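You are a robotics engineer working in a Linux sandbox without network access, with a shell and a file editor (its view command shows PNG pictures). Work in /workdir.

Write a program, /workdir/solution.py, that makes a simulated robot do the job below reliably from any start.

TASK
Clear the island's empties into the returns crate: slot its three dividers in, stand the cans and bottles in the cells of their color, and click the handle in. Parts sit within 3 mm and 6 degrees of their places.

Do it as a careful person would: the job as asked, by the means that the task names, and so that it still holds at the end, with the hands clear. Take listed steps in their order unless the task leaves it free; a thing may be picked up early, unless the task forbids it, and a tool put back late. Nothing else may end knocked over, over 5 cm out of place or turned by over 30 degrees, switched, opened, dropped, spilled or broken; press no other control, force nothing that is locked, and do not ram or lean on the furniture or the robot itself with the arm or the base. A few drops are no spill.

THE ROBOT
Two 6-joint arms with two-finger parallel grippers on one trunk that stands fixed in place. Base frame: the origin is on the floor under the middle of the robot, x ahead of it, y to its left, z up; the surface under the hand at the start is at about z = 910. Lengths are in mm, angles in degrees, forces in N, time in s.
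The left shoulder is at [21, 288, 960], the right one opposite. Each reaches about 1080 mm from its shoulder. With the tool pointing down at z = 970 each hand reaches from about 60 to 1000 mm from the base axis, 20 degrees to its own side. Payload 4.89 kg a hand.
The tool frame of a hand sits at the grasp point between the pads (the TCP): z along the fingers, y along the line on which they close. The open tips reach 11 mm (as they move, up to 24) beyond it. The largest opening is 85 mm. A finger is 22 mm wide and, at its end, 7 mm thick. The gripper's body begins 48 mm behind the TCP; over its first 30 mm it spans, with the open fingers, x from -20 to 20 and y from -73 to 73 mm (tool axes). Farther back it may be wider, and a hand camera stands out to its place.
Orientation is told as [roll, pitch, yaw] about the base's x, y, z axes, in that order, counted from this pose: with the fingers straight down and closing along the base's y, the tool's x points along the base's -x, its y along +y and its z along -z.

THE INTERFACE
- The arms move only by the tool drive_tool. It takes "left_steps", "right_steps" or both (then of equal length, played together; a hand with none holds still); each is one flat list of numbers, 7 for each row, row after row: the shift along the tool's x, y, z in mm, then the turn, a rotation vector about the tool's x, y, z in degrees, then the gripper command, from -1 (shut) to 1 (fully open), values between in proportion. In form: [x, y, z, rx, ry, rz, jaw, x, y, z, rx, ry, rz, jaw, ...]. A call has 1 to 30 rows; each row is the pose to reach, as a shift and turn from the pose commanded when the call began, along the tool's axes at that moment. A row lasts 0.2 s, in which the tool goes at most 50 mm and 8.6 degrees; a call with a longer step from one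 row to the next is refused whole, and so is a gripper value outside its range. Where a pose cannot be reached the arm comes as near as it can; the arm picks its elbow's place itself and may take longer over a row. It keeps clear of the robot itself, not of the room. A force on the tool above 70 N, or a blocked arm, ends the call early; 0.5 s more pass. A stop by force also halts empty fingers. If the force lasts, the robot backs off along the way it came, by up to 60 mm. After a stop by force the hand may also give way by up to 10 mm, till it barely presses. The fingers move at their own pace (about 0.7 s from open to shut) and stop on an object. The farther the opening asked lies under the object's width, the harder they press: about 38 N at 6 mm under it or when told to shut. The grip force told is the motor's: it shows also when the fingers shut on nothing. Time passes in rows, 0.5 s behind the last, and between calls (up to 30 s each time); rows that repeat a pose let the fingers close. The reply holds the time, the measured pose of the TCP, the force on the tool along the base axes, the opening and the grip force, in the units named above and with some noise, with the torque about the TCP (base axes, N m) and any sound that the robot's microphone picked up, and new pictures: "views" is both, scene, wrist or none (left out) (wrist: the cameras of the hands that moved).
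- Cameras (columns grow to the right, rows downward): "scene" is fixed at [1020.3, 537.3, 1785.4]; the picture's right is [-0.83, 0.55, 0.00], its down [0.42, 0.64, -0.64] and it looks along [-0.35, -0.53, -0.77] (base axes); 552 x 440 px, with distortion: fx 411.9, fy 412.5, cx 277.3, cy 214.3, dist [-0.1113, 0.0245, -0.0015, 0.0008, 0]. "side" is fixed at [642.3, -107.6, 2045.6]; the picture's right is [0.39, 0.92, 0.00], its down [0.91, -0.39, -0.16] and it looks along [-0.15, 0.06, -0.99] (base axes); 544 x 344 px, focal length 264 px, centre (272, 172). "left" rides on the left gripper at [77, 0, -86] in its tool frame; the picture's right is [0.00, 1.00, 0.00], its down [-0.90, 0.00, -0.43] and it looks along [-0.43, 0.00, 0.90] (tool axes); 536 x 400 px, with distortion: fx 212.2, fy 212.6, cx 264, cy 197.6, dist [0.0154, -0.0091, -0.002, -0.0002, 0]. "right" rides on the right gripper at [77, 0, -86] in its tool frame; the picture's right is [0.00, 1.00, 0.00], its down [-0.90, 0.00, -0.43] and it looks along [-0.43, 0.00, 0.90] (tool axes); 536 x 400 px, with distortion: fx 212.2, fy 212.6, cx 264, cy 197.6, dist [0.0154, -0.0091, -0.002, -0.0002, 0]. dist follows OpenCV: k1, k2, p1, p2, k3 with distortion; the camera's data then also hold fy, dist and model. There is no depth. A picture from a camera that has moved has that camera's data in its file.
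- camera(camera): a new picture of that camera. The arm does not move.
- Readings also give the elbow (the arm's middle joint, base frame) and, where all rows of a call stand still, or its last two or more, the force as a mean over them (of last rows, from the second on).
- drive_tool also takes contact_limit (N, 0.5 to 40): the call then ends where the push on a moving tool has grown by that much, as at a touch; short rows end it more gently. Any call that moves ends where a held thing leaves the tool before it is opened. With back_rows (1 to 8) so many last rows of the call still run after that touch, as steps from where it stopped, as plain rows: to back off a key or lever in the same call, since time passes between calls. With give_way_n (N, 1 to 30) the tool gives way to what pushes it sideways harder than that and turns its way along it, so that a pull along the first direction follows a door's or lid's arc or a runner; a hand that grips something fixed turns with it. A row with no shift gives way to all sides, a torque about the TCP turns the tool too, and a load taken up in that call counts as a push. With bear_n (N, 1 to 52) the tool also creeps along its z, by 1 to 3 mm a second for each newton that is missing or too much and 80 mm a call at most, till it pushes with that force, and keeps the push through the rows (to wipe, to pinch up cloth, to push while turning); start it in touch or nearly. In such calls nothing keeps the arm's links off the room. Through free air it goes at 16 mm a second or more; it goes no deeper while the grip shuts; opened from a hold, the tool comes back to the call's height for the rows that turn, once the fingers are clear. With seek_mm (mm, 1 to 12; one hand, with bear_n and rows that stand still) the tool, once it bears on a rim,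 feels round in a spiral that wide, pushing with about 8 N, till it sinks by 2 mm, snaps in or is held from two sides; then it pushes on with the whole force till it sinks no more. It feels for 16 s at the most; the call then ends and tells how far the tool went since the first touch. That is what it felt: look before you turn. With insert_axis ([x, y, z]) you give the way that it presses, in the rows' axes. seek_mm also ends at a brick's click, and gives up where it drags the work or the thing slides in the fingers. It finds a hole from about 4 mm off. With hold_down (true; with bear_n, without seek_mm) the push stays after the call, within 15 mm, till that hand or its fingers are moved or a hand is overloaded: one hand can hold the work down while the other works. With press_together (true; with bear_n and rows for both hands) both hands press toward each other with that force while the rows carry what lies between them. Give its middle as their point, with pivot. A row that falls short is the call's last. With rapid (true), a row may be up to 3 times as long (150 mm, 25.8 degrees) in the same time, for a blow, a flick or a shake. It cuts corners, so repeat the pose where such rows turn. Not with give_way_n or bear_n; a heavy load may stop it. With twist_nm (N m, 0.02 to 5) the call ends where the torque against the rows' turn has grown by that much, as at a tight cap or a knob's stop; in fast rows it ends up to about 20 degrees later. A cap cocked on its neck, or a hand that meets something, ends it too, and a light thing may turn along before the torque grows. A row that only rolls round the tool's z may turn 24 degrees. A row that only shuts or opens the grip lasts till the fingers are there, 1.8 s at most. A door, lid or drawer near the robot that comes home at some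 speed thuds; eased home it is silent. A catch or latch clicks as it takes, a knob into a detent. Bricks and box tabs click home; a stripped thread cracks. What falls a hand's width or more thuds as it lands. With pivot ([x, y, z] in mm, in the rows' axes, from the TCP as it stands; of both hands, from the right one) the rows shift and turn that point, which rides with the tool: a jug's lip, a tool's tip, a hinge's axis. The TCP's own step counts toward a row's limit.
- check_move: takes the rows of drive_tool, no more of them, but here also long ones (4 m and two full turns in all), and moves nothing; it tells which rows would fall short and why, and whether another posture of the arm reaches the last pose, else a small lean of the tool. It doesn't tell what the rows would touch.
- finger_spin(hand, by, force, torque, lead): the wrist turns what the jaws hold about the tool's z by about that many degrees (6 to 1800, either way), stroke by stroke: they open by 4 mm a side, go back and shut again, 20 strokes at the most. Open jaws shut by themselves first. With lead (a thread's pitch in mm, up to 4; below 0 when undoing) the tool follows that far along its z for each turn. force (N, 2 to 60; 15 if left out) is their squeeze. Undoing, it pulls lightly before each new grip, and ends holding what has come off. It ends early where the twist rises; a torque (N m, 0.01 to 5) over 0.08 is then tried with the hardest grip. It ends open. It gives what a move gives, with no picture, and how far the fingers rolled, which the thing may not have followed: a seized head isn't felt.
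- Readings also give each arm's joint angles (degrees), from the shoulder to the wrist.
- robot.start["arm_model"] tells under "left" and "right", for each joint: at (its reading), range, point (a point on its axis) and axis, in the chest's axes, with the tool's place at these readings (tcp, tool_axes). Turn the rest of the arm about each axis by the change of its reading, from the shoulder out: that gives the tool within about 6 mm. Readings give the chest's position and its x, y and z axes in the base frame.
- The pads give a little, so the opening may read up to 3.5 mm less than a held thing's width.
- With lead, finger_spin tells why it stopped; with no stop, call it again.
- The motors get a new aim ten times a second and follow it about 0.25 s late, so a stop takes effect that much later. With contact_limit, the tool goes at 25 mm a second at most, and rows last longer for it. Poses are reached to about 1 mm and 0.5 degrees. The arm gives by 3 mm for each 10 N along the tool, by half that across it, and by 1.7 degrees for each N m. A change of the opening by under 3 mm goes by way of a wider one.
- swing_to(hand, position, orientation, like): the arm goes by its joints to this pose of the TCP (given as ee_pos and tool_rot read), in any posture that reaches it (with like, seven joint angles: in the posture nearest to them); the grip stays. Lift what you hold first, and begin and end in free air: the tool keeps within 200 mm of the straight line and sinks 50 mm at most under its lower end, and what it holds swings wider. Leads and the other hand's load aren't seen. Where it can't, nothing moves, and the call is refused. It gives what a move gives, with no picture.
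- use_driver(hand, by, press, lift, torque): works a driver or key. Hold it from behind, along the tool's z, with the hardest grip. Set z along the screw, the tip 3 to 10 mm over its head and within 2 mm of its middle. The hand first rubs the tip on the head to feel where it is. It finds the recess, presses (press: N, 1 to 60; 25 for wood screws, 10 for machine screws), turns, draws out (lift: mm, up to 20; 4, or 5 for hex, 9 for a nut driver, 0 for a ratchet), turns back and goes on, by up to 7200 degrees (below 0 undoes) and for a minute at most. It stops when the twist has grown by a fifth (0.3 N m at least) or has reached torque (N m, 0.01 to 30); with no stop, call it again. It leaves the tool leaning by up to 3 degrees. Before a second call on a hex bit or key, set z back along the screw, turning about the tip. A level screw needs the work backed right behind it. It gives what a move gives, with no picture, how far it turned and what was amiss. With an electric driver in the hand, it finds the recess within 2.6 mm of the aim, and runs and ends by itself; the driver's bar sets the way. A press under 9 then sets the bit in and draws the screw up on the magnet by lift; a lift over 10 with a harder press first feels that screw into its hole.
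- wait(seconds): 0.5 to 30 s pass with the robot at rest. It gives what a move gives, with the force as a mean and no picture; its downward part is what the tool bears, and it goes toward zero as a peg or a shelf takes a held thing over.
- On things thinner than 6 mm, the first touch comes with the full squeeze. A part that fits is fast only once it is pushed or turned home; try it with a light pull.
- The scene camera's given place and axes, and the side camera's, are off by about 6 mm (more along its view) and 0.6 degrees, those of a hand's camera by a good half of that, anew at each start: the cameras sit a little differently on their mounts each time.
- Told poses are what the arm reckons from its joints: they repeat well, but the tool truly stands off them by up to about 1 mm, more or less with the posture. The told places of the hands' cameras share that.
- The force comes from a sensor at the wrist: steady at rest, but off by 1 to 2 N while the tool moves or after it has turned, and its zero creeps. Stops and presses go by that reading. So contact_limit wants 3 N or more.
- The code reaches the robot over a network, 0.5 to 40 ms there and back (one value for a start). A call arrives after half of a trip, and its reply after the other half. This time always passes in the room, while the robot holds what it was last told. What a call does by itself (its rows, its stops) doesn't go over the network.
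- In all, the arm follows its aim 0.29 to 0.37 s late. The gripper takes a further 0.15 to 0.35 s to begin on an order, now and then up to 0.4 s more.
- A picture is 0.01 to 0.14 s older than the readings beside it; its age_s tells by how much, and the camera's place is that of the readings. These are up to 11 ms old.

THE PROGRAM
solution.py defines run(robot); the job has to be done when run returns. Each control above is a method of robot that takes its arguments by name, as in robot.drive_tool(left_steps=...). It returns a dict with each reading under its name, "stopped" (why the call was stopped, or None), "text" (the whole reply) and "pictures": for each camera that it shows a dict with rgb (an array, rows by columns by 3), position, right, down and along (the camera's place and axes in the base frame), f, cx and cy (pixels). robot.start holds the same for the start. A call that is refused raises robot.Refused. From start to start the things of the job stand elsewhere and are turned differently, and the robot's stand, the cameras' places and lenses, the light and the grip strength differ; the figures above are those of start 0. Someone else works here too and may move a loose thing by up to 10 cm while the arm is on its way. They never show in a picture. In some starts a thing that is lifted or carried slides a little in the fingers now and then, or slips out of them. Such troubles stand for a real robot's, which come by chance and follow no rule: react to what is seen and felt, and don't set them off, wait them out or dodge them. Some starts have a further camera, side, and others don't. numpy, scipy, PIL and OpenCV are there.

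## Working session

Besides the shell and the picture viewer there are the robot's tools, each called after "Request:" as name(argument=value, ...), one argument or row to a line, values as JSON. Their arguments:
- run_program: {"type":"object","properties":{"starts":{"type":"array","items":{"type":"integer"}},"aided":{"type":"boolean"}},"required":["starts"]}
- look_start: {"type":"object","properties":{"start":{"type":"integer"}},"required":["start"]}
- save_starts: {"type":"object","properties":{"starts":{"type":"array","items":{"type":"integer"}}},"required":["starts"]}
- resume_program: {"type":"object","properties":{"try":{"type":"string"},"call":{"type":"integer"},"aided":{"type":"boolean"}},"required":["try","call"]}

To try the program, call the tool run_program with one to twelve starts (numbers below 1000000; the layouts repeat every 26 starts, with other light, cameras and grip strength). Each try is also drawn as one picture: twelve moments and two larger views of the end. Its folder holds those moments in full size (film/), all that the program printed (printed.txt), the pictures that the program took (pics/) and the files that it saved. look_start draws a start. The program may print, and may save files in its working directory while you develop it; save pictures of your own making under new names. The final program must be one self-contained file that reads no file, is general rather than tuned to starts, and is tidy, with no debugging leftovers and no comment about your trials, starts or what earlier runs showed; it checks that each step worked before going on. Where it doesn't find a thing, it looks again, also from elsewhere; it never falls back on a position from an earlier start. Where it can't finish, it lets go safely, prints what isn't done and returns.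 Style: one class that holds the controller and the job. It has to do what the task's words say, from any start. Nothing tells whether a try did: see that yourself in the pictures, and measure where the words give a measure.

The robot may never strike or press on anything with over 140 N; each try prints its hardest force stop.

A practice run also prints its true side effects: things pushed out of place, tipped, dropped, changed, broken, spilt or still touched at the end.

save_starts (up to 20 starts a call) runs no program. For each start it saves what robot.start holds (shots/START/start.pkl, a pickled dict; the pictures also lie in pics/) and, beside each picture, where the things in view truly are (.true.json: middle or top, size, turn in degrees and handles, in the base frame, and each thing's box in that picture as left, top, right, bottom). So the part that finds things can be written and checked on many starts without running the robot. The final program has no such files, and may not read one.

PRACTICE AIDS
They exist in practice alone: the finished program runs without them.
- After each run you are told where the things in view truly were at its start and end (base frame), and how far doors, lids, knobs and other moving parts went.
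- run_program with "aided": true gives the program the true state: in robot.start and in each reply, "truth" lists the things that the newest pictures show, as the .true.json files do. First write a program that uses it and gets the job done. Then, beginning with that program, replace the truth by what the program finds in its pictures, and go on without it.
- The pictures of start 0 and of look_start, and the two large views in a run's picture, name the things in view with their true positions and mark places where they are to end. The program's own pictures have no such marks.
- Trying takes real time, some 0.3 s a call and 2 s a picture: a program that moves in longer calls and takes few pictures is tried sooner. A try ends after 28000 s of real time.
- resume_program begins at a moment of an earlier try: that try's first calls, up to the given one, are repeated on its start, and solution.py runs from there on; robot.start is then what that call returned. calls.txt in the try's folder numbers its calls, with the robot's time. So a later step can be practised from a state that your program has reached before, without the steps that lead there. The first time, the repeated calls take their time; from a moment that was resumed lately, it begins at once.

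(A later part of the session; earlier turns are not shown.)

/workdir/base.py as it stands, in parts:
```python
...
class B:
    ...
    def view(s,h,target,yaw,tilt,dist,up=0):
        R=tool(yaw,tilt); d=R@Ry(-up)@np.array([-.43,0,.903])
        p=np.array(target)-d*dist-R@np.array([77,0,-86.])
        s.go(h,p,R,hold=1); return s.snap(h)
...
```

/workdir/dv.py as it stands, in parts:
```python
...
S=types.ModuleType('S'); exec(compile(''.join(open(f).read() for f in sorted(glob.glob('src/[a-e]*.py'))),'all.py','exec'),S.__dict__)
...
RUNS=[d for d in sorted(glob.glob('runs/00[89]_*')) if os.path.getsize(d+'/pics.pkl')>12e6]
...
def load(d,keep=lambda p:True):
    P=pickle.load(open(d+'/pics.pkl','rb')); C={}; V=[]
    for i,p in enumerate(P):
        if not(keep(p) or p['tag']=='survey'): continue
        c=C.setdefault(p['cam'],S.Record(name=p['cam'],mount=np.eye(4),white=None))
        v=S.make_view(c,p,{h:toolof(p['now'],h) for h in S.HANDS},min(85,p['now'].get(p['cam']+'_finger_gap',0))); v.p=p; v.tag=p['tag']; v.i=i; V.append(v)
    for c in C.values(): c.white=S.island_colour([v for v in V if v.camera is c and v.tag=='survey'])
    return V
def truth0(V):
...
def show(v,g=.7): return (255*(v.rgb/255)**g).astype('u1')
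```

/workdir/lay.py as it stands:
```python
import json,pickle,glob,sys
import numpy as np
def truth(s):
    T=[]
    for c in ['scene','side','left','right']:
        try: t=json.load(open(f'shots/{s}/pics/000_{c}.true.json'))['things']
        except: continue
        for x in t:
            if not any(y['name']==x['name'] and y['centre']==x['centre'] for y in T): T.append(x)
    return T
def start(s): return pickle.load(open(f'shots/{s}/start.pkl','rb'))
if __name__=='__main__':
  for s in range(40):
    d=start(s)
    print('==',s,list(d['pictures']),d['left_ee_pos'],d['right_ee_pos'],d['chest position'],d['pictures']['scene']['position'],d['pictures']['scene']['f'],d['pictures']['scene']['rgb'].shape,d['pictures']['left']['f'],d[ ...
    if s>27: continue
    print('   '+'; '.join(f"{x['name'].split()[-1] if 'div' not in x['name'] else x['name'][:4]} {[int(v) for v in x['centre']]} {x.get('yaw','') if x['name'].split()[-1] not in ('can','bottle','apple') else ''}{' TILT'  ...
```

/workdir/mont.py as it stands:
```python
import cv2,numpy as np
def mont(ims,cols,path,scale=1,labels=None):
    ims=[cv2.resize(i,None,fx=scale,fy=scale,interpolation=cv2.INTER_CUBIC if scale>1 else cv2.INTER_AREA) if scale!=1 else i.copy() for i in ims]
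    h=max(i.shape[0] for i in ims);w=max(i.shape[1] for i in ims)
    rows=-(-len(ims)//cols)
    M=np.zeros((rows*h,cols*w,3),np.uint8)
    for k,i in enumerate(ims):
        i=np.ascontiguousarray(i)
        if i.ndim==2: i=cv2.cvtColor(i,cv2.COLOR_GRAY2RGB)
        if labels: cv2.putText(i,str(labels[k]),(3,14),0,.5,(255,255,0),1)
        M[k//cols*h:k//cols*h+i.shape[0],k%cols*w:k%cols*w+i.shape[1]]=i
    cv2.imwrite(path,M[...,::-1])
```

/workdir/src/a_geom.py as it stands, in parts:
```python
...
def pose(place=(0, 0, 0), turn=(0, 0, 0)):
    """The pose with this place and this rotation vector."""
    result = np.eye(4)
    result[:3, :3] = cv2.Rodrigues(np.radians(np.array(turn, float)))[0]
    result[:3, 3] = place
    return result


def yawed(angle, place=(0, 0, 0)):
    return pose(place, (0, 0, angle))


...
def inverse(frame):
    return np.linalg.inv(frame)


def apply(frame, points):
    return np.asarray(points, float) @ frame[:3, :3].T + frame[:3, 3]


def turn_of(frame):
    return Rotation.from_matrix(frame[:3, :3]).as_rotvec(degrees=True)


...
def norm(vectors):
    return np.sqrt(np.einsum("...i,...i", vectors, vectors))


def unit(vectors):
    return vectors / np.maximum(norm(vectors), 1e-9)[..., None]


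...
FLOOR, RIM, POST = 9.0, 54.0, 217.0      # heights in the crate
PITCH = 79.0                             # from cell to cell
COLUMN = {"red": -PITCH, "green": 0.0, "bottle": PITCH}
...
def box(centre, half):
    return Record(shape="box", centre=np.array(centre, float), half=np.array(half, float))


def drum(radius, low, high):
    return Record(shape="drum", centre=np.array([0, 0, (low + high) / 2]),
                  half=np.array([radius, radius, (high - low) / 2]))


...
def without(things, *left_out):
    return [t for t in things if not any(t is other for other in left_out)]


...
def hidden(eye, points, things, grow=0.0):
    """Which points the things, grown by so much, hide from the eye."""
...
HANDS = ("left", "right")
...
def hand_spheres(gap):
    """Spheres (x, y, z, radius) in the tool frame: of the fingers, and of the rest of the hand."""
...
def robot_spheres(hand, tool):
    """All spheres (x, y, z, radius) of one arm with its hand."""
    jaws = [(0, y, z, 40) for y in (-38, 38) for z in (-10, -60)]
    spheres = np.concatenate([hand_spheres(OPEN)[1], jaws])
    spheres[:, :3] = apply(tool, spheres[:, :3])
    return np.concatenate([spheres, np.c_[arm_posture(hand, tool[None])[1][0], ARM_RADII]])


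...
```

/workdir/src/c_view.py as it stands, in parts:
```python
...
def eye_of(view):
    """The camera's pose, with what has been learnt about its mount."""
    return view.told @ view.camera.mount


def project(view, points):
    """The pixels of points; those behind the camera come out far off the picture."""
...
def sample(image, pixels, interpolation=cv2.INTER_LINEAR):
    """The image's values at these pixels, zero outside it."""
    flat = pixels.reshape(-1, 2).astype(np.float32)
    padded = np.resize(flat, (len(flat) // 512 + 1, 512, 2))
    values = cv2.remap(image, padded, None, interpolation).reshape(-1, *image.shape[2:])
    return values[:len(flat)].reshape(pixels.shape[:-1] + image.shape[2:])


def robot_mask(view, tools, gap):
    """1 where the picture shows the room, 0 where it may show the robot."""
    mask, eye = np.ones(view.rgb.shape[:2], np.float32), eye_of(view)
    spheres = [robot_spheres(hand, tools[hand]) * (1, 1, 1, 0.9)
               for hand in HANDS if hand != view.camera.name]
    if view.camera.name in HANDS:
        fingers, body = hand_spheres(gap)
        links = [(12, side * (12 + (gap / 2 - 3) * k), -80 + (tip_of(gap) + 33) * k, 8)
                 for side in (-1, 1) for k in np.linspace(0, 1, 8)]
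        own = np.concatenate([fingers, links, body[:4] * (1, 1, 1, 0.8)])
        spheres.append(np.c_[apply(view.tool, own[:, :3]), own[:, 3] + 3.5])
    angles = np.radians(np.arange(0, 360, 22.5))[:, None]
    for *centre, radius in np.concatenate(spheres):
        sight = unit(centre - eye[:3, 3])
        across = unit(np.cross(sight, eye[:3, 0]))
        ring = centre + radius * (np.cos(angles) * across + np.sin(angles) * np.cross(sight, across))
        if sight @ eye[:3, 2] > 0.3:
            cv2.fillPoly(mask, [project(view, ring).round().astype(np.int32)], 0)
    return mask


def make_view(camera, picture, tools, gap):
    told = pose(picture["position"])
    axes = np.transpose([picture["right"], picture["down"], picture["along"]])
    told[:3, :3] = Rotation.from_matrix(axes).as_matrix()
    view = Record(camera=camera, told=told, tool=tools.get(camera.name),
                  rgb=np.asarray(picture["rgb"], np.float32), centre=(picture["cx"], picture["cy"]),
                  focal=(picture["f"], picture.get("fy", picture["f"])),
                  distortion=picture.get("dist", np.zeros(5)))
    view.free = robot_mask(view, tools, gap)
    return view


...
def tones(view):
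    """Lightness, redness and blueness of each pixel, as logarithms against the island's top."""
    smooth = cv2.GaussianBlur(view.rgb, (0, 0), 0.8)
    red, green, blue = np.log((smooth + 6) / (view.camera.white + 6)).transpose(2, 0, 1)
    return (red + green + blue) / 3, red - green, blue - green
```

View /workdir/v/a.png

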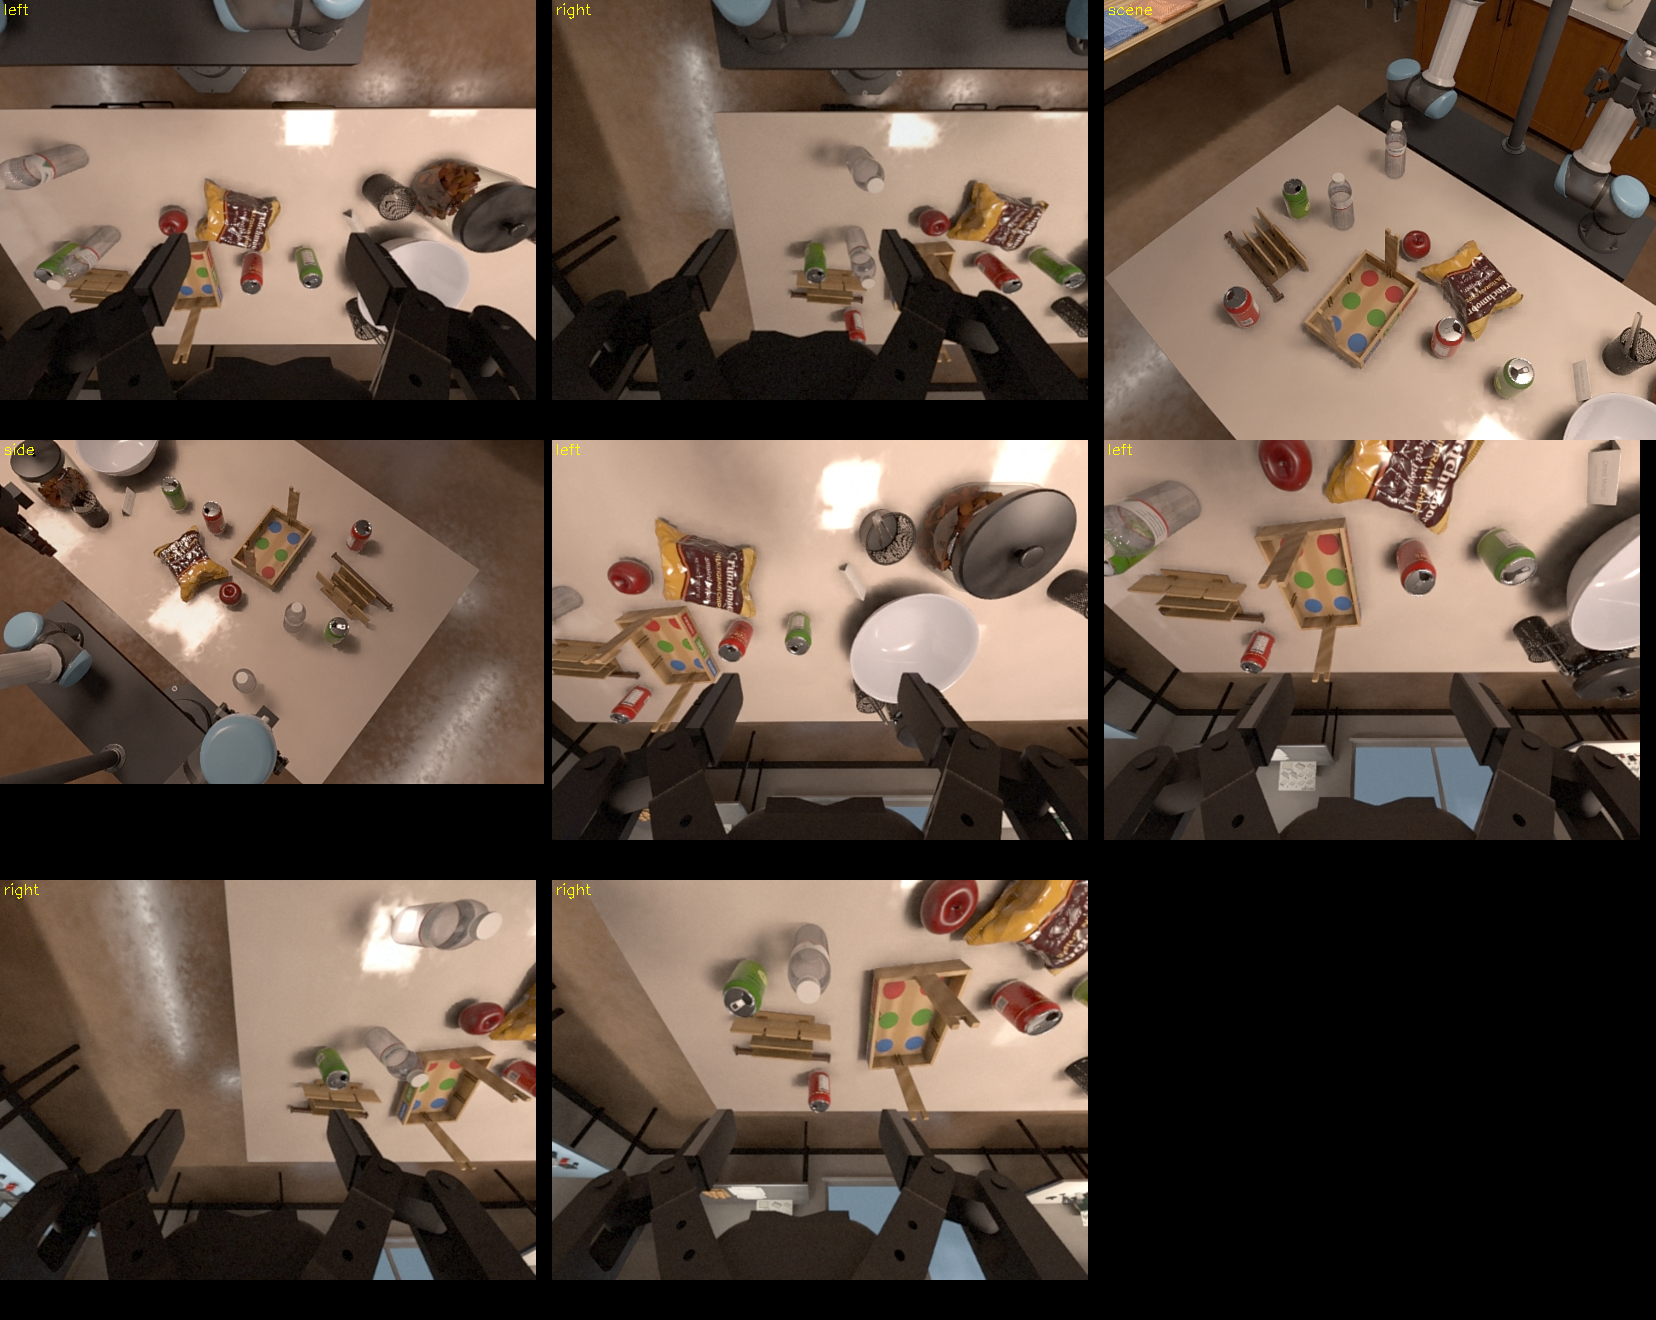

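```bash
cd /workdir && python - <<'E'
s=open('src/c_view.py').read()
a=s.index('def robot_mask'); b=s.index('def make_view')
s=s[:a]+'''def blot(view, shapes):
    """A mask that is 0 over each of these convex clouds of points and 1 elsewhere."""
    mask, eye = np.ones(view.rgb.shape[:2], np.float32), eye_of(view)
    for points in shapes:
        points = points[unit(points - eye[:3, 3]) @ eye[:3, 2] > 0.3]
        if len(points):
            cv2.fillConvexPoly(mask, cv2.convexHull(project(view, points).round().astype(np.int32)), 0)
    return mask


def robot_mask(view, tools, gap):
    """1 where the picture shows the room, 0 where it may show the robot."""
    ball = unit(np.array(list(product((-1, 0, 1), repeat=3))))
    mask = blot(view, [sphere[:3] + sphere[3] * ball for hand in HANDS if hand != view.camera.name
                       for sphere in robot_spheres(hand, tools[hand])])
    if view.camera.name in HANDS:
        own = np.r_[hand_spheres(gap)[0], [(15, y, -64, 10) for y in range(-75, 76, 5)]]
        fingers = blot(view, [apply(view.tool, s[:3] + (s[3] + 3.5) * ball) for s in own])
        mask *= np.minimum.accumulate(fingers)
    return mask


'''+s[b:]
s=s.replace('''    view.free = robot_mask''','''    view.smooth = cv2.GaussianBlur(view.rgb, (0, 0), 0.8)
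    view.free = robot_mask''').replace('''    smooth = cv2.GaussianBlur(view.rgb, (0, 0), 0.8)
    red, green, blue = np.log((smooth''','''    red, green, blue = np.log((view.smooth''')
open('src/c_view.py','w').write(s)
E
cat > src/d_fit.py <<'E'


# ------------------------------------------------------------------------ measuring by edges

MARKS = {
    "crate": [drum(23.7, FLOOR + 0.3, FLOOR + 0.3, (x, s * PITCH / 2))
              for x in COLUMN.values() for s in (-1, 1)]
    + [box((s * 120, 0, POST - 10), (4, 6.3, 10)) for s in (-1, 1)],
    "long": [box((s * PITCH / 2, 0, 15.5), (3, 2.5, 15.5)) for s in (-1, 1)],
    "short": [box((0, 0, -15.5), (3, 2.5, 15.5))],
}


def solid_edges(solid, eye):
    """The edges of a solid as the eye has them, hidden or not, each as its two ends."""
    if solid.shape == "box":
        corners = np.array(list(product((-1, 1), repeat=3)))
        ends = [(a, b) for a, b in product(corners, corners) if (b - a).sum() == np.abs(b - a).sum() == 2]
    else:
        x, y, _ = eye - solid.centre
        ring = np.linspace(0, 2 * np.pi, int(1.5 * solid.half[0]))
        sides = np.arctan2(y, x) + np.arccos(min(solid.half[0] / np.hypot(x, y), 1)) * np.array([-1, 1])
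        ends = [[(np.cos(a), np.sin(a), z) for a in pair]
                for z in ((-1, 1) if solid.half[2] else (0,)) for pair in zip(ring, ring[1:])]
        ends += [[(np.cos(a), np.sin(a), z) for z in (-1, 1)] for a in sides]
    return solid.centre + solid.half * np.array(ends)


def contour(thing, view, things, spacing=4.0):
    """Short strokes along the thing's edges that the view can show, as pairs of points in its frame."""
    eye, strokes = eye_of(view)[:3, 3], []
    for solid in thing.solids + MARKS.get(thing.kind, []):
        for a, b in solid_edges(solid, apply(inverse(thing.pose), eye)):
            count = int(round(norm(b - a) / spacing))
            strokes += [a + np.outer((k + 0.5, k + 0.6), b - a) / count for k in range(count)]
    strokes = np.array(strokes)
    points = apply(thing.pose, strokes[:, 0])
    return strokes[~hidden(eye, points, [thing]) & ~hidden(eye, points, without(things, thing), 2.5)]


def in_picture(view, strokes):
    """The pixels of strokes and their normals there."""
    pixels = project(view, strokes)
    return pixels[..., 0, :], unit(pixels[..., 1, :] - pixels[..., 0, :])[..., ::-1] * (1, -1)


def nearest_edges(view, strokes, frame, reach):
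    """Finds the picture's edge beside each stroke, so many pixels off at the most."""
    pixels, normals = in_picture(view, apply(frame, strokes))
    steps = np.arange(-reach - 1, reach + 1.1, 0.5)
    across = pixels[:, None] + normals[:, None] * steps[:, None]
    clear = sample(view.free, across).min(1) == 1
    along = normals[:, None, ::-1] * (1, -1)
    colours = sum(sample(view.smooth, across + k * along, cv2.INTER_CUBIC) for k in (-1.2, 0, 1.2)) / 3
    slopes = norm(colours[:, 2:] - colours[:, :-2])
    before, here, after = slopes[:, :-2], slopes[:, 1:-1], slopes[:, 2:]
    offsets = steps[2:-2] + 0.25 * (after - before) / np.maximum(2 * here - before - after, 1e-6)
    strengths = here / (here + 6) * (here > np.maximum(before, after))
    best = np.arange(len(strokes)), (strengths * np.exp(-0.5 * (steps[2:-2] / reach) ** 2)).argmax(1)
    offsets = np.clip(offsets[best], -reach, reach)
    return Record(view=view, points=strokes[clear, 0], normals=normals[clear], offsets=offsets[clear],
                  pixels=(pixels + normals * offsets[:, None])[clear], weights=strengths[best][clear])


def refine(thing, views, things, play, cameras=(), reaches=(3, 2, 1.5)):
    """Moves the thing, and the mounts of these cameras, till its edges lie on those in the pictures.

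    `play` tells how far it may be off along and about its axes. Gives the share of edges that agree.
    """
    contours = [contour(thing, view, things) for view in views]
    start, scales = thing.pose, np.array([play] + [MOUNT_PLAY] * len(cameras), float)

    def misses(numbers):
        changes = [pose(row[:3], row[3:]) for row in numbers.reshape(-1, 6) * scales]
        thing.pose = start @ changes[0]
        for camera, change in zip(cameras, changes[1:]):
            camera.mount = change
        return np.concatenate([((project(m.view, apply(thing.pose, m.points)) - m.pixels)
                                * m.normals).sum(1) for m in matches])

    numbers, nudges = np.zeros(scales.size), 0.01 * np.eye(scales.size)
    for reach in reaches:
        matches = [nearest_edges(v, c, thing.pose, reach) for v, c in zip(views, contours)]
        weights = np.concatenate([m.weights for m in matches])
        slopes = 100 * (np.array([misses(numbers + nudge) for nudge in nudges]) - misses(numbers))
        for _ in range(5):
            errors = misses(numbers)
            pulls = slopes * weights ** 2 / (1 + (3 * errors / reach) ** 2)
            numbers -= np.linalg.solve(pulls @ slopes.T + np.eye(scales.size), pulls @ errors + numbers)
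        errors = misses(numbers)
    thing.debug = matches, errors
    return (weights * np.exp(-errors ** 2)).sum() / (len(errors) + 5)
E
python - <<'E'
s=open('/workdir/src/a_geom.py').read()
s=s.replace('''def drum(radius, low, high):
    return Record(shape="drum", centre=np.array([0, 0, (low + high) / 2]),''','''def drum(radius, low, high, middle=(0, 0)):
    return Record(shape="drum", centre=np.array([*middle, (low + high) / 2]),''')
open('/workdir/src/a_geom.py','w').write(s)
s=open('/workdir/src/d_fit.py').read()
s=s.replace('MARKS = {','MOUNT_PLAY = (4, 4, 6, 0.5, 0.5, 0.5)\nMARKS = {',1)
open('/workdir/src/d_fit.py','w').write(s)
E
cat >> dv.py <<'E'
def calib(V,W):
    c=W[0]; U=[v for v in V if v.tag=='cal']; t=[t for t in U[0].p['truth'] if t['name']=='returns crate'][0]
    c.pose=S.yawed(t['yaw'],(*t['centre'][:2],910)); p0=c.pose
    C=list({id(v.camera):v.camera for v in U}.values())
    q=S.refine(c,U,W,(10,10,0,0,0,4),C,(8,6,4,3,2,1.5)); return q,S.inverse(p0)@c.pose,C
def vec(T): return np.r_[T[:3,3],S.turn_of(T)]
def over(v,things,W=(),z=3,crop=None,size=None,g=.7):
    im=cv2.resize(show(v,g),None,fx=z,fy=z,interpolation=cv2.INTER_CUBIC); P=[]
    for t in things:
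        p=S.project(v,S.apply(t.pose,S.contour(t,v,W)[:,0])); P.append(p)
        for u in ((p+.5)*z-.5).round().astype(int): cv2.circle(im,tuple(map(int,u)),1 if z>1 else 0,(0,255,255),-1)
    if size:
        p=np.concatenate(P); p=p[(S.sample(v.free,p)==1)] if crop is None else S.project(v,np.array([crop],float)); c=((p.min(0)+p.max(0))/2 if len(p) else np.array([268,200]))*z
        im=cv2.getRectSubPix(im,size,(int(c[0])+.5,int(c[1])+.5))
    return im
E
cat > m5.py <<'E'
from dv import *
for d in RUNS[::2]:
    V=load(d,lambda p:p['tag']=='cal'); W=truth0(V); t=time.time()
    q,e,C=calib(V,W); print(d[5:],'%.2f'%q,vec(e)[[0,1,5]],'med %.2f'%np.median(abs(W[0].debug[1])),*[vec(c.mount) for c in C],'%.1fs'%(time.time()-t))
U=[v for v in V if v.tag=='cal']
mont([over(v,W[:1],W,3,size=(800,640)) for v in U[:4]],2,'v/a.png')
E
python m5.py
```

```text
008_start0 0.62 [-0.14 -0.15  0.19] med 0.31 [-0.96  1.28  5.39  0.19  0.07 -0.28] [-2.41 -0.81 -5.7  -0.12  0.24  0.06] 0.4s
008_start19 0.54 [ 0.37 -0.18 -0.4 ] med 0.41 [-0.79  1.52 -4.93 -0.13 -0.49  0.52] [ 1.77  0.27  5.54 -0.87 -0.1   0.04] 0.3s
008_start23 0.62 [0.28 0.03 0.34] med 0.30 [ 2.12  2.15 -1.53  0.    0.36  0.31] [ 2.63  0.24  2.96 -0.38 -0.06 -0.45] 0.4s
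008_start8 0.56 [ 1.17  0.26 -0.22] med 0.40 [ 2.07  0.13  4.04  0.16 -0.48  0.03] [-0.18 -1.62 -4.7  -0.23  0.39  0.33] 0.4s
009_start10 0.60 [-0.33 -0.89 -0.02] med 0.41 [-3.09  1.73 -4.81  0.01  0.34  0.24] [ 5.17  1.53 -6.79 -0.18 -0.03  0.18] 0.4s
009_start15 0.65 [-0.13 -0.73 -0.22] med 0.29 [1.43 2.15 4.11 0.03 0.16 0.11] [-1.54  0.8  -5.59  0.03  0.2  -0.55] 0.4s
009_start20 0.59 [ 1.1  -0.89  0.4 ] med 0.35 [-2.2   2.1  -8.2  -0.29  0.18 -0.64] [ 0.49 -1.44  6.79 -0.03  0.31 -0.33] 0.4s
009_start34 0.60 [-0.05  0.08 -0.25] med 0.38 [ 1.19  2.83  6.16 -0.32  0.06  0.3 ] [ 3.11  0.61 -5.61 -0.12 -0.19  0.17] 0.4s
009_start48 0.59 [-0.92 -0.32  0.46] med 0.38 [-1.26 -0.1  -4.98  0.24  0.23 -0.25] [ 0.49  0.92 -8.25 -0.34  0.46 -0.88] 0.4s
009_start68 0.66 [ 0.14  0.03 -0.49] med 0.27 [-1.05  1.69  2.76 -0.22 -0.37  0.3 ] [ 3.98  2.49  0.52  0.19 -0.23  0.35] 0.4s
```

View /workdir/v/a.png

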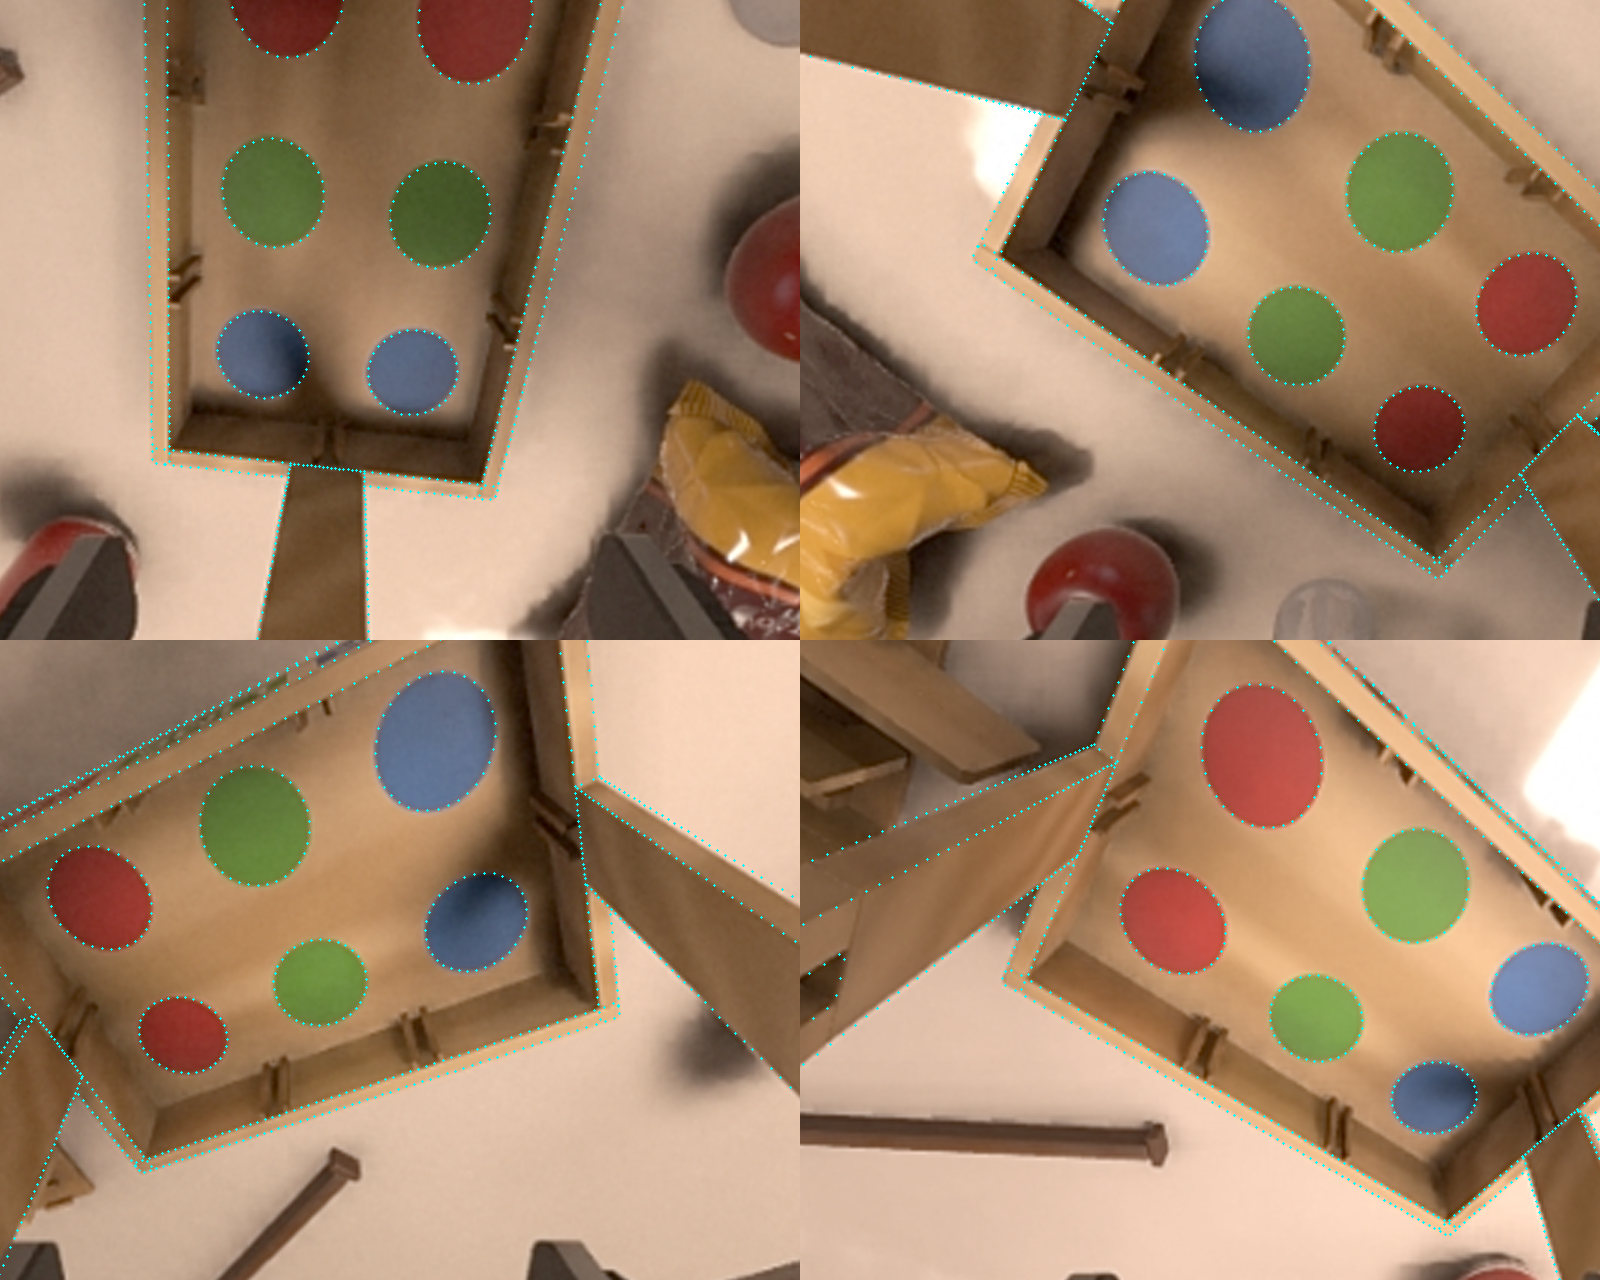

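```bash
cd /workdir && cat > m6.py <<'E'
from dv import *
from scipy.optimize import least_squares
from lay import truth
import collections
D=collections.defaultdict(set)
for s in range(40):
    for t in truth(s): D[t['name']].add(tuple(t.get('size',())))
for k in D: print(k,sorted(D[k])[:8],len(D[k]))
keys=[(0,124),(0,116),(1,84.5),(1,76.5),(1,18),(1,6.3),(2,S.RIM),(2,S.POST),(2,S.FLOOR+.3)]
def deform(P,x):
    Q=P.copy()
    for (a,val),d in zip(keys,x):
        m=abs(abs(P[:,a])-val)<1e-6; Q[m,a]+=np.sign(P[m,a])*d
    m=abs(P[:,2]-S.FLOOR-.3)<1e-6; c=np.c_[np.round(P[m,0]/79)*79,np.sign(P[m,1])*39.5]
    Q[m,:2]+=S.unit(P[m,:2]-c)*x[9]+c/79*x[10]
    return Q
R=[]
for d in RUNS:
    V=load(d,lambda p:p['tag']=='cal'); W=truth0(V)
    q,e,C=calib(V,W); c=W[0]; U=[v for v in V if v.tag=='cal']
    M=[S.nearest_edges(v,S.contour(c,v,W),c.pose,2.5) for v in U]; p0=c.pose; f0=[np.array(v.focal) for v in U]
    def res(x):
        T=p0@S.yawed(x[2],(x[0],x[1],0))
        for i,k in enumerate(C): k.mount=S.pose(x[3+6*i:6+6*i],x[6+6*i:9+6*i])
        return np.r_[np.concatenate([m.weights*((S.project(m.view,S.apply(T,deform(m.points,x[15:])))-m.pixels)*m.normals).sum(1) for m in M]),x*.02]
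    r=least_squares(res,np.r_[0,0,0,vec(C[0].mount),vec(C[1].mount),np.zeros(11)],loss='cauchy',f_scale=.3); R.append(r.x[15:])
    print(d[5:],'%.2f'%np.median(abs(r.fun)),r.x[15:],(vec(e)[[0,1,5]]+r.x[:3]))
print(keys,'r pitch'); print(np.median(R,0))
E
python m6.py
```

```text
returns crate [(248.0, 169.0, 217.0)] 1
long divider [(230.0, 5.0, 62.0)] 1
short divider [(151.0, 5.0, 62.0)] 1
soda can [(66.0, 64.0, 122.0)] 1
empty water bottle [(64.0, 62.0, 201.0)] 1
handle bar [(264.0, 22.0, 18.0)] 1
bottle cap [(30.0, 30.0, 12.0)] 1
apple [(77.0, 78.0, 68.0)] 1
chip bag [()] 1
slotted block [(150.0, 133.0, 24.0)] 1
008_start0 0.15 [ 1.32  1.49  0.69  1.03 -0.12  0.32 -1.41  0.4  -2.39  0.39  0.97] [-0.11 -0.43 -0.18]
008_start14 0.30 [ 2.22  2.4   1.68  1.49  0.1   0.21 -2.06  0.75 -3.46  0.51  1.56] [ 0.44  0.97 -0.82]
008_start19 0.20 [-1.08 -0.72 -1.14 -0.67 -0.43  0.03  1.5   0.15  1.55 -0.26 -0.61] [ 0.03  0.37 -0.01]
008_start22 0.28 [-0.62 -0.27 -0.65 -0.38 -0.45  0.18  1.11 -0.42  0.17 -0.08 -0.31] [-0.64  0.56 -0.4 ]
008_start23 0.15 [-1.16 -0.87 -0.77 -0.57 -0.58  0.15  1.45  0.02  1.8  -0.16 -0.75] [ 0.1   0.31 -0.07]
008_start42 0.20 [ 0.14  0.46  0.47  0.17 -0.29  0.3  -0.14  0.31 -0.23  0.08  0.14] [ 0.82  0.2  -0.35]
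008_start8 0.24 [ 1.7   1.94  1.6   1.55 -0.02  0.37 -2.42  0.4  -3.57  0.5   1.37] [ 1.34 -0.44 -0.45]
008_start9 0.15 [-0.44 -0.12 -0.28 -0.09 -0.32  0.31  0.57  0.03  0.31  0.11 -0.19] [-0.47  0.08 -0.01]
009_start10 0.16 [-0.61 -0.33 -0.72 -0.18 -0.49  0.4   1.87  0.72  1.25  0.   -0.22] [-0.19 -0.34 -0.09]
009_start13 0.18 [-0.03  0.29 -0.1   0.13 -0.25  0.22  0.48  0.25  0.21  0.15 -0.02] [0.19 0.02 0.65]
009_start15 0.18 [-1.14 -0.8  -0.63 -0.59 -0.5   0.29  1.31 -0.36  1.45 -0.21 -0.68] [-0.3  -0.57 -0.31]
009_start2 0.13 [-1.07 -0.65 -0.63 -0.44 -0.43  0.18  1.49  0.05  1.58 -0.11 -0.61] [ 0.46 -0.74 -0.01]
009_start20 0.23 [-0.28  0.24 -0.26  0.1  -0.26  0.24  0.42  0.17  0.69  0.04 -0.14] [ 0.94 -0.78  0.39]
009_start24 0.16 [ 2.52  2.62  1.71  1.73  0.04  0.36 -2.93  0.47 -4.16  0.56  1.65] [ 0.79  0.35 -0.5 ]
009_start34 0.23 [ 0.49  0.85  0.72  0.74 -0.16  0.37 -1.    0.33 -1.95  0.37  0.65] [ 0.09 -0.19 -0.34]
009_start35 0.21 [-1.37 -0.95 -0.83 -0.73 -0.46  0.3   1.69 -0.19  2.31 -0.2  -0.87] [0.36 0.28 0.85]
009_start48 0.26 [-0.44 -0.08 -0.26  0.12 -0.27  0.19 -0.67 -0.73 -1.1   0.07  0.06] [-0.8  -0.36  0.58]
009_start49 0.20 [ 2.35  2.59  1.82  1.72  0.08  0.44 -2.6   0.76 -3.19  0.47  1.53] [ 0.83 -0.18 -0.54]
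009_start68 0.18 [ 0.82  1.11  0.73  0.82 -0.09  0.28 -0.59  0.33 -1.14  0.32  0.59] [ 0.26 -0.13 -0.64]
[(0, 124), (0, 116), (1, 84.5), (1, 76.5), (1, 18), (1, 6.3), (2, 54.0), (2, 217.0), (2, 9.3)] r pitch
[-0.28  0.24 -0.26  0.12 -0.27  0.29  0.42  0.25  0.17  0.08 -0.02]
```

```bash
cd /workdir && python - <<'E'
s=open('m6.py').read()
s=s.replace("for k in D: print(k,sorted(D[k])[:8],len(D[k]))","")
s=s.replace("f0=[np.array(v.focal) for v in U]","f0=[(np.array(v.focal),np.array(v.centre),np.array(v.distortion,float)) for v in U]")
s=s.replace("        return np.r_[np.conc","""        for v,(f,cc,dd) in zip(U,f0):
            y=x[26:].reshape(2,-1)[int(v.camera is C[1])]; v.focal=f*(1+y[0]/100)*(1,1+y[1]/100); v.centre=cc+y[2:4]; v.distortion=dd+np.r_[y[4]/100,y[5]/100,0,0,0]
        return np.r_[np.conc""")
s=s.replace("np.zeros(11)]","np.zeros(23)]").replace("R.append(r.x[15:])","R.append(r.x[15:26])").replace("r.x[15:],(vec","r.x[26:],(vec").replace("+c/79*x[10]","").replace("for d in RUNS:","for d in RUNS[::2]+RUNS[1:2]+RUNS[13:14]:")
s+="print(np.std(R,0))\n"
open('m6.py','w').write(s)
E
python m6.py
```

```text
008_start0 0.15 [ 0.26 -0.1  -0.61  0.01 -0.01 -0.01  0.31  0.01 -0.69  0.09 -0.34  0.13] [-0.14 -0.42 -0.06]
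008_start19 0.20 [-0.74  0.01 -0.26 -1.95  0.68 -0.44 -0.31  0.18 -0.31 -1.91  1.21 -0.59] [0.09 0.35 0.1 ]
008_start23 0.15 [ 0.12  0.04 -0.03 -1.63  0.43  0.17  0.77  0.02 -0.18 -2.14  0.55  0.38] [0.11 0.29 0.03]
008_start8 0.23 [ 0.49 -0.06 -0.33  2.64 -2.54  0.84  1.27 -0.16 -0.53 -0.06  0.78  0.01] [ 1.31 -0.4  -0.  ]
009_start10 0.15 [-0.92  0.08 -0.1  -0.75  0.22 -0.62 -0.62  0.19 -0.85 -1.22  0.28 -0.16] [-0.2  -0.34  0.07]
009_start15 0.17 [-1.06  0.1  -0.57 -1.44 -0.05 -0.08 -0.32  0.04 -0.57 -2.04  0.1  -0.06] [-0.26 -0.57 -0.39]
009_start20 0.22 [-0.23 -0.06 -0.65 -0.31 -0.76  0.26  0.15 -0.1  -0.34 -1.85  0.73 -0.11] [ 0.96 -0.74  0.54]
009_start34 0.22 [ 0.31 -0.25 -0.52  2.19 -2.44  0.62  0.91 -0.29 -0.33  0.06  1.15 -0.17] [ 0.08 -0.08 -0.08]
009_start48 0.25 [-0.11  0.14 -0.17 -1.36 -0.93  0.57 -0.04  0.13 -0.3  -2.21  0.76  0.71] [-0.9  -0.38  0.4 ]
009_start68 0.18 [-0.1  -0.21  0.15  0.42 -0.56  0.08  0.12  0.01 -0.81 -0.35  0.21 -0.  ] [ 0.2  -0.1  -0.82]
008_start14 0.28 [ 1.91 -0.65 -3.3   1.62 -0.07  1.35  1.35 -0.19 -0.6   2.07 -0.23  0.37] [ 0.4   0.8  -0.66]
009_start24 0.15 [ 0.51 -0.1  -0.21  0.59 -0.41  0.19 -0.1  -0.12  0.13 -0.21  1.28 -1.13] [ 0.79  0.36 -0.7 ]
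[(0, 124), (0, 116), (1, 84.5), (1, 76.5), (1, 18), (1, 6.3), (2, 54.0), (2, 217.0), (2, 9.3)] r pitch
[-0.11  0.25 -0.07  0.18 -0.3   0.24 -0.55 -0.54 -0.87  0.07  0.  ]
[0.33 0.34 0.31 0.19 0.1  0.09 2.22 1.24 2.16 0.07 0.  ]
```

```bash
cd /workdir && sed -i 's/centre=(picture\["cx"\], picture\["cy"\]),/\n                  centre=(picture["cx"] - 0.5, picture["cy"] - 0.5),/' src/c_view.py && sed -i 's/np.float32), $/np.float32),/' src/c_view.py && python - <<'E'
s=open('m6.py').read()
a=s.index("        for v,(f,cc,dd)"); b=s.index("        return np.r_[np.conc")
s=s[:a]+s[b:]
s=s.replace("np.zeros(23)]","np.zeros(11)]").replace("r.x[26:],(vec","r.x[[5,11]],r.x[15:],(vec").replace("RUNS[::2]+RUNS[1:2]+RUNS[13:14]","[d for d in RUNS if 'start19' not in d]")
s=s.replace("U=[v for v in V if v.tag=='cal']","U=[v for v in V[4:] if v.camera.name in S.HANDS]")
open('m6.py','w').write(s)
E
python m6.py
```

```text
008_start0 0.20 [ 6.74 -4.27] [-0.09  0.19 -0.26  0.14 -0.33  0.24 -1.5  -1.82 -1.96  0.06  0.  ] [-0.2  -0.39 -0.14]
008_start14 0.44 [-5.7 -2. ] [ 0.01  0.48  0.49  0.49 -0.04  0.14 -2.67 -2.5  -3.23  0.09  0.  ] [ 0.37  0.8  -0.49]
008_start22 0.27 [ 6.   -4.38] [-0.52 -0.02 -0.38 -0.18 -0.38  0.11  0.84 -0.16 -0.   -0.13  0.  ] [-0.58  0.57 -0.13]
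008_start23 0.22 [-1.76  3.07] [-0.53 -0.22 -0.32 -0.2  -0.46  0.29  1.1   0.05  0.62 -0.06  0.  ] [0.18 0.25 0.05]
008_start42 0.27 [ 6.09 10.69] [-0.4   0.02  0.05 -0.14 -0.35  0.35 -0.55 -1.04 -0.78 -0.07  0.  ] [ 0.83  0.15 -0.31]
008_start8 0.26 [ 5.92 -2.85] [-0.47 -0.06  0.03  0.16 -0.32  0.45 -1.75 -2.02 -2.15 -0.04  0.  ] [ 1.13 -0.14  0.04]
008_start9 0.19 [ 1.4  -9.32] [-0.48 -0.11 -0.33 -0.07 -0.29  0.32 -0.56 -1.36 -1.04  0.09  0.  ] [-0.33 -0.2   0.09]
009_start10 0.21 [-5.54 -6.94] [-0.46 -0.09 -0.52 -0.1  -0.42  0.44  1.91  0.92  1.23 -0.    0.  ] [-0.11 -0.39  0.27]
009_start13 0.21 [ 3.54 -0.38] [-0.23  0.13 -0.27  0.04 -0.29  0.28  0.31 -0.4  -0.29  0.08  0.  ] [ 0.13 -0.02 -0.1 ]
009_start15 0.23 [ 3.99 -5.46] [-0.35 -0.02 -0.15 -0.09 -0.35  0.39  0.65  0.04  0.19 -0.12  0.  ] [-0.17 -0.62 -0.4 ]
009_start2 0.19 [-5.94  0.24] [-0.42 -0.01 -0.19  0.01 -0.32  0.31  1.2   0.31  0.72 -0.02  0.  ] [ 0.56 -0.81  0.33]
009_start20 0.25 [-6.98  7.92] [-0.59 -0.14 -0.55 -0.13 -0.37  0.22  0.07 -0.93 -0.03 -0.11  0.  ] [ 0.91 -0.87 -0.04]
009_start24 0.22 [ 4.24 -4.52] [ 0.07  0.31 -0.02  0.24 -0.35  0.32 -2.58 -2.48 -2.85  0.03  0.  ] [ 0.71  0.5  -0.22]
009_start34 0.21 [ 7.87 -3.85] [-0.5  -0.11 -0.1  -0.01 -0.33  0.36 -1.18 -1.92 -1.84  0.05  0.  ] [ 0.13 -0.17  0.09]
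009_start35 0.25 [ 1.09 -5.37] [-0.7  -0.28 -0.22 -0.25 -0.34  0.32 -0.34 -0.98 -0.38 -0.13  0.  ] [ 0.59 -0.29  0.26]
009_start48 0.27 [-4.05 -7.3 ] [-0.32  0.03 -0.22  0.15 -0.24  0.34 -0.56 -1.09 -0.99 -0.06  0.  ] [-0.96 -0.39  0.01]
009_start49 0.28 [ 2.14 -1.34] [ 0.03  0.41  0.16  0.3  -0.24  0.18 -2.34 -2.41 -2.22 -0.01  0.  ] [ 0.79 -0.04 -0.14]
009_start68 0.21 [3.68 1.61] [-0.29  0.08 -0.05  0.14 -0.23  0.35 -0.89 -1.55 -1.26  0.08  0.  ] [ 0.25 -0.11 -0.36]
[(0, 124), (0, 116), (1, 84.5), (1, 76.5), (1, 18), (1, 6.3), (2, 54.0), (2, 217.0), (2, 9.3)] r pitch
[-0.41 -0.01 -0.21  0.   -0.33  0.32 -0.55 -1.06 -0.88 -0.01  0.  ]
[0.22 0.2  0.24 0.19 0.09 0.09 1.31 1.   1.24 0.08 0.  ]
```

```bash
cd /workdir && cat > m7.py <<'E'
from dv import *
from scipy.optimize import least_squares
exec(open('m6.py').read().split('import collections')[1].split('R=[]')[0].split('for k in D')[0].split("t.get('size',())))")[1])
X0=np.array([-.41,0,-.21,0,-.33,.32,0,-.5,-.3,0,0])
for d in [d for d in RUNS if 'start19' not in d]:
    V=load(d,lambda p:p['tag']=='cal'); W=truth0(V)
    q,e,C=calib(V,W); c=W[0]; U=[v for v in V[4:] if v.camera.name in S.HANDS]
    M=[S.nearest_edges(v,S.contour(c,v,W),c.pose,2.5) for v in U]; p0=c.pose; f0=[(np.array(v.focal),np.array(v.centre),np.array(v.distortion,float)) for v in U]
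    for m in M: m.points=deform(m.points,X0)
    x0=np.r_[0,0,0,vec(C[0].mount),vec(C[1].mount),np.zeros(11)]; out=[]
    for on in ([0,0,0,0,0],[1,0,0,0,0],[1,0,1,1,0],[1,1,1,1,1]):
        def res(x):
            T=p0@S.yawed(x[2],(x[0],x[1],x[15]))
            for i,k in enumerate(C): k.mount=S.pose(x[3+6*i:6+6*i],x[6+6*i:9+6*i])
            for v,(f,cc,dd) in zip(U,f0):
                y=x[16:].reshape(2,-1)[int(v.camera is C[1])]*on; v.focal=f*(1+y[0]/100)*(1,1+y[1]/100); v.centre=cc+y[2:4]; v.distortion=dd+np.r_[y[4]/100,0,0,0,0]
            return np.r_[np.concatenate([m.weights*((S.project(m.view,S.apply(T,m.points))-m.pixels)*m.normals).sum(1) for m in M]),x*.02]
        r=least_squares(res,x0,loss='cauchy',f_scale=.3); out.append('%.2f z%5.1f |'%(np.median(abs(r.fun)),r.x[15]))
        if sum(on)==1: out.append(r.x[[16,21]])
    print(d[9:].ljust(8),[t['centre'][2] for t in V[0].p['truth'] if 'crate' in t['name']],*out,r.x[16:].round(1))
E
python m7.py
```

```text
start0   [1018.0] 0.21 z -1.6 | 0.21 z -1.8 | [-0.39 -0.02] 0.21 z -1.7 | 0.21 z -1.8 | [-0.4 -0.2  0.2  0.1  0.  -0.1  0.  -0.4 -0.4 -0. ]
start14  [1018.0] 0.45 z -1.7 | 0.44 z -1.7 | [-1.06  0.35] 0.45 z -3.1 | 0.43 z -1.1 | [-0.6  0.7 -0.5 -0.7  0.4  0.3 -0.1  0.3  1.5 -0.2]
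start22  [1018.0] 0.27 z  1.0 | 0.27 z  1.1 | [-0.25  0.08] 0.26 z  1.1 | 0.26 z  0.9 | [ 0.5 -0.4 -1.2  1.1  0.5  0.  -0.  -0.4 -0.5  0. ]
start23  [1018.0] 0.22 z  1.5 | 0.22 z  1.6 | [0.21 0.2 ] 0.22 z  1.5 | 0.22 z  1.5 | [ 0.2  0.  -0.1  0.  -0.1  0.3 -0.1  0.2  0.2 -0.1]
start42  [1018.0] 0.28 z  0.4 | 0.28 z  0.4 | [-0.15 -0.04] 0.28 z  0.3 | 0.28 z  0.1 | [-0.1 -0.1  0.1 -0.1 -0.1  0.1 -0.2  0.2  0.3  0. ]
start8   [1018.0] 0.28 z -1.4 | 0.28 z -1.5 | [-0.22  0.03] 0.27 z -2.1 | 0.26 z -2.1 | [-0.1 -0.3  0.3  0.2 -0.4  0.1 -0.3  0.2  0.3 -0.1]
start9   [1018.0] 0.19 z  0.3 | 0.20 z  0.2 | [-0.03  0.03] 0.20 z  0.3 | 0.19 z  0.2 | [ 0.  -0.1 -0.1  0.2 -0.1  0.1 -0.1  0.   0.2 -0.1]
start10  [1018.0] 0.20 z  2.0 | 0.20 z  2.0 | [-0.15 -0.32] 0.20 z  2.0 | 0.20 z  2.1 | [-0.2  0.1  0.1  0.6 -0.4 -0.2 -0.  -0.4  0.8 -0.2]
start13  [1018.0] 0.21 z  0.6 | 0.21 z  0.5 | [-0.06  0.14] 0.20 z  0.4 | 0.20 z  0.4 | [-0.1  0.  -0.   0.2 -0.1  0.2 -0.1  0.3 -0.1 -0. ]
start15  [1018.0] 0.23 z  1.2 | 0.23 z  1.2 | [-0.12  0.09] 0.23 z  1.1 | 0.23 z  1.1 | [-0.1 -0.1 -0.4  0.3 -0.   0.2  0.   0.4 -0.2  0.1]
start2   [1018.0] 0.19 z  1.5 | 0.19 z  1.4 | [-0.05  0.07] 0.19 z  1.4 | 0.19 z  1.4 | [-0.1  0.   0.2  0.4 -0.1  0.2  0.1  0.4  0.5 -0.1]
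start20  [1018.0] 0.26 z  0.8 | 0.26 z  0.8 | [0.05 0.05] 0.26 z  0.7 | 0.26 z  0.5 | [-0.  -0.2  0.4  0.6 -0.4  0.2 -0.3 -0.1  0.4 -0.1]
start24  [1018.0] 0.24 z -2.4 | 0.23 z -2.9 | [-0.69 -0.38] 0.22 z -3.2 | 0.22 z -3.3 | [-0.6 -0.3  0.6  0.  -0.5 -0.2 -0.   0.9 -0.4  0.2]
start34  [1018.0] 0.24 z -1.0 | 0.24 z -1.0 | [-0.01  0.01] 0.24 z -0.9 | 0.23 z -1.0 | [ 0.  -0.2  0.5  0.  -0.5  0.1 -0.2 -0.2  0.6 -0.2]
start35  [1018.0] 0.26 z  1.9 | 0.25 z  1.7 | [-0.19  0.35] 0.25 z  1.5 | 0.24 z  1.4 | [-0.4  0.1  0.3 -0.6 -0.3  0.5 -0.2  0.8  0.3  0. ]
start48  [1018.0] 0.28 z -0.6 | 0.27 z -0.7 | [-0.11  0.21] 0.27 z -0.7 | 0.27 z -0.7 | [-0.2  0.   0.5 -0.4 -0.4  0.  -0.1  0.5 -0.8  0.8]
start49  [1018.0] 0.28 z -2.4 | 0.28 z -2.7 | [-0.64  0.04] 0.28 z -2.7 | 0.26 z -2.9 | [-0.5 -0.4  0.5  0.3 -0.6  0.2 -0.3  0.6 -0.2  0.1]
start68  [1018.0] 0.22 z -0.1 | 0.21 z -0.2 | [-0.07 -0.15] 0.21 z -0.3 | 0.21 z -0.5 | [-0.1 -0.2  0.4  0.5 -0.3 -0.1  0.   0.3  0.6 -0. ]
```

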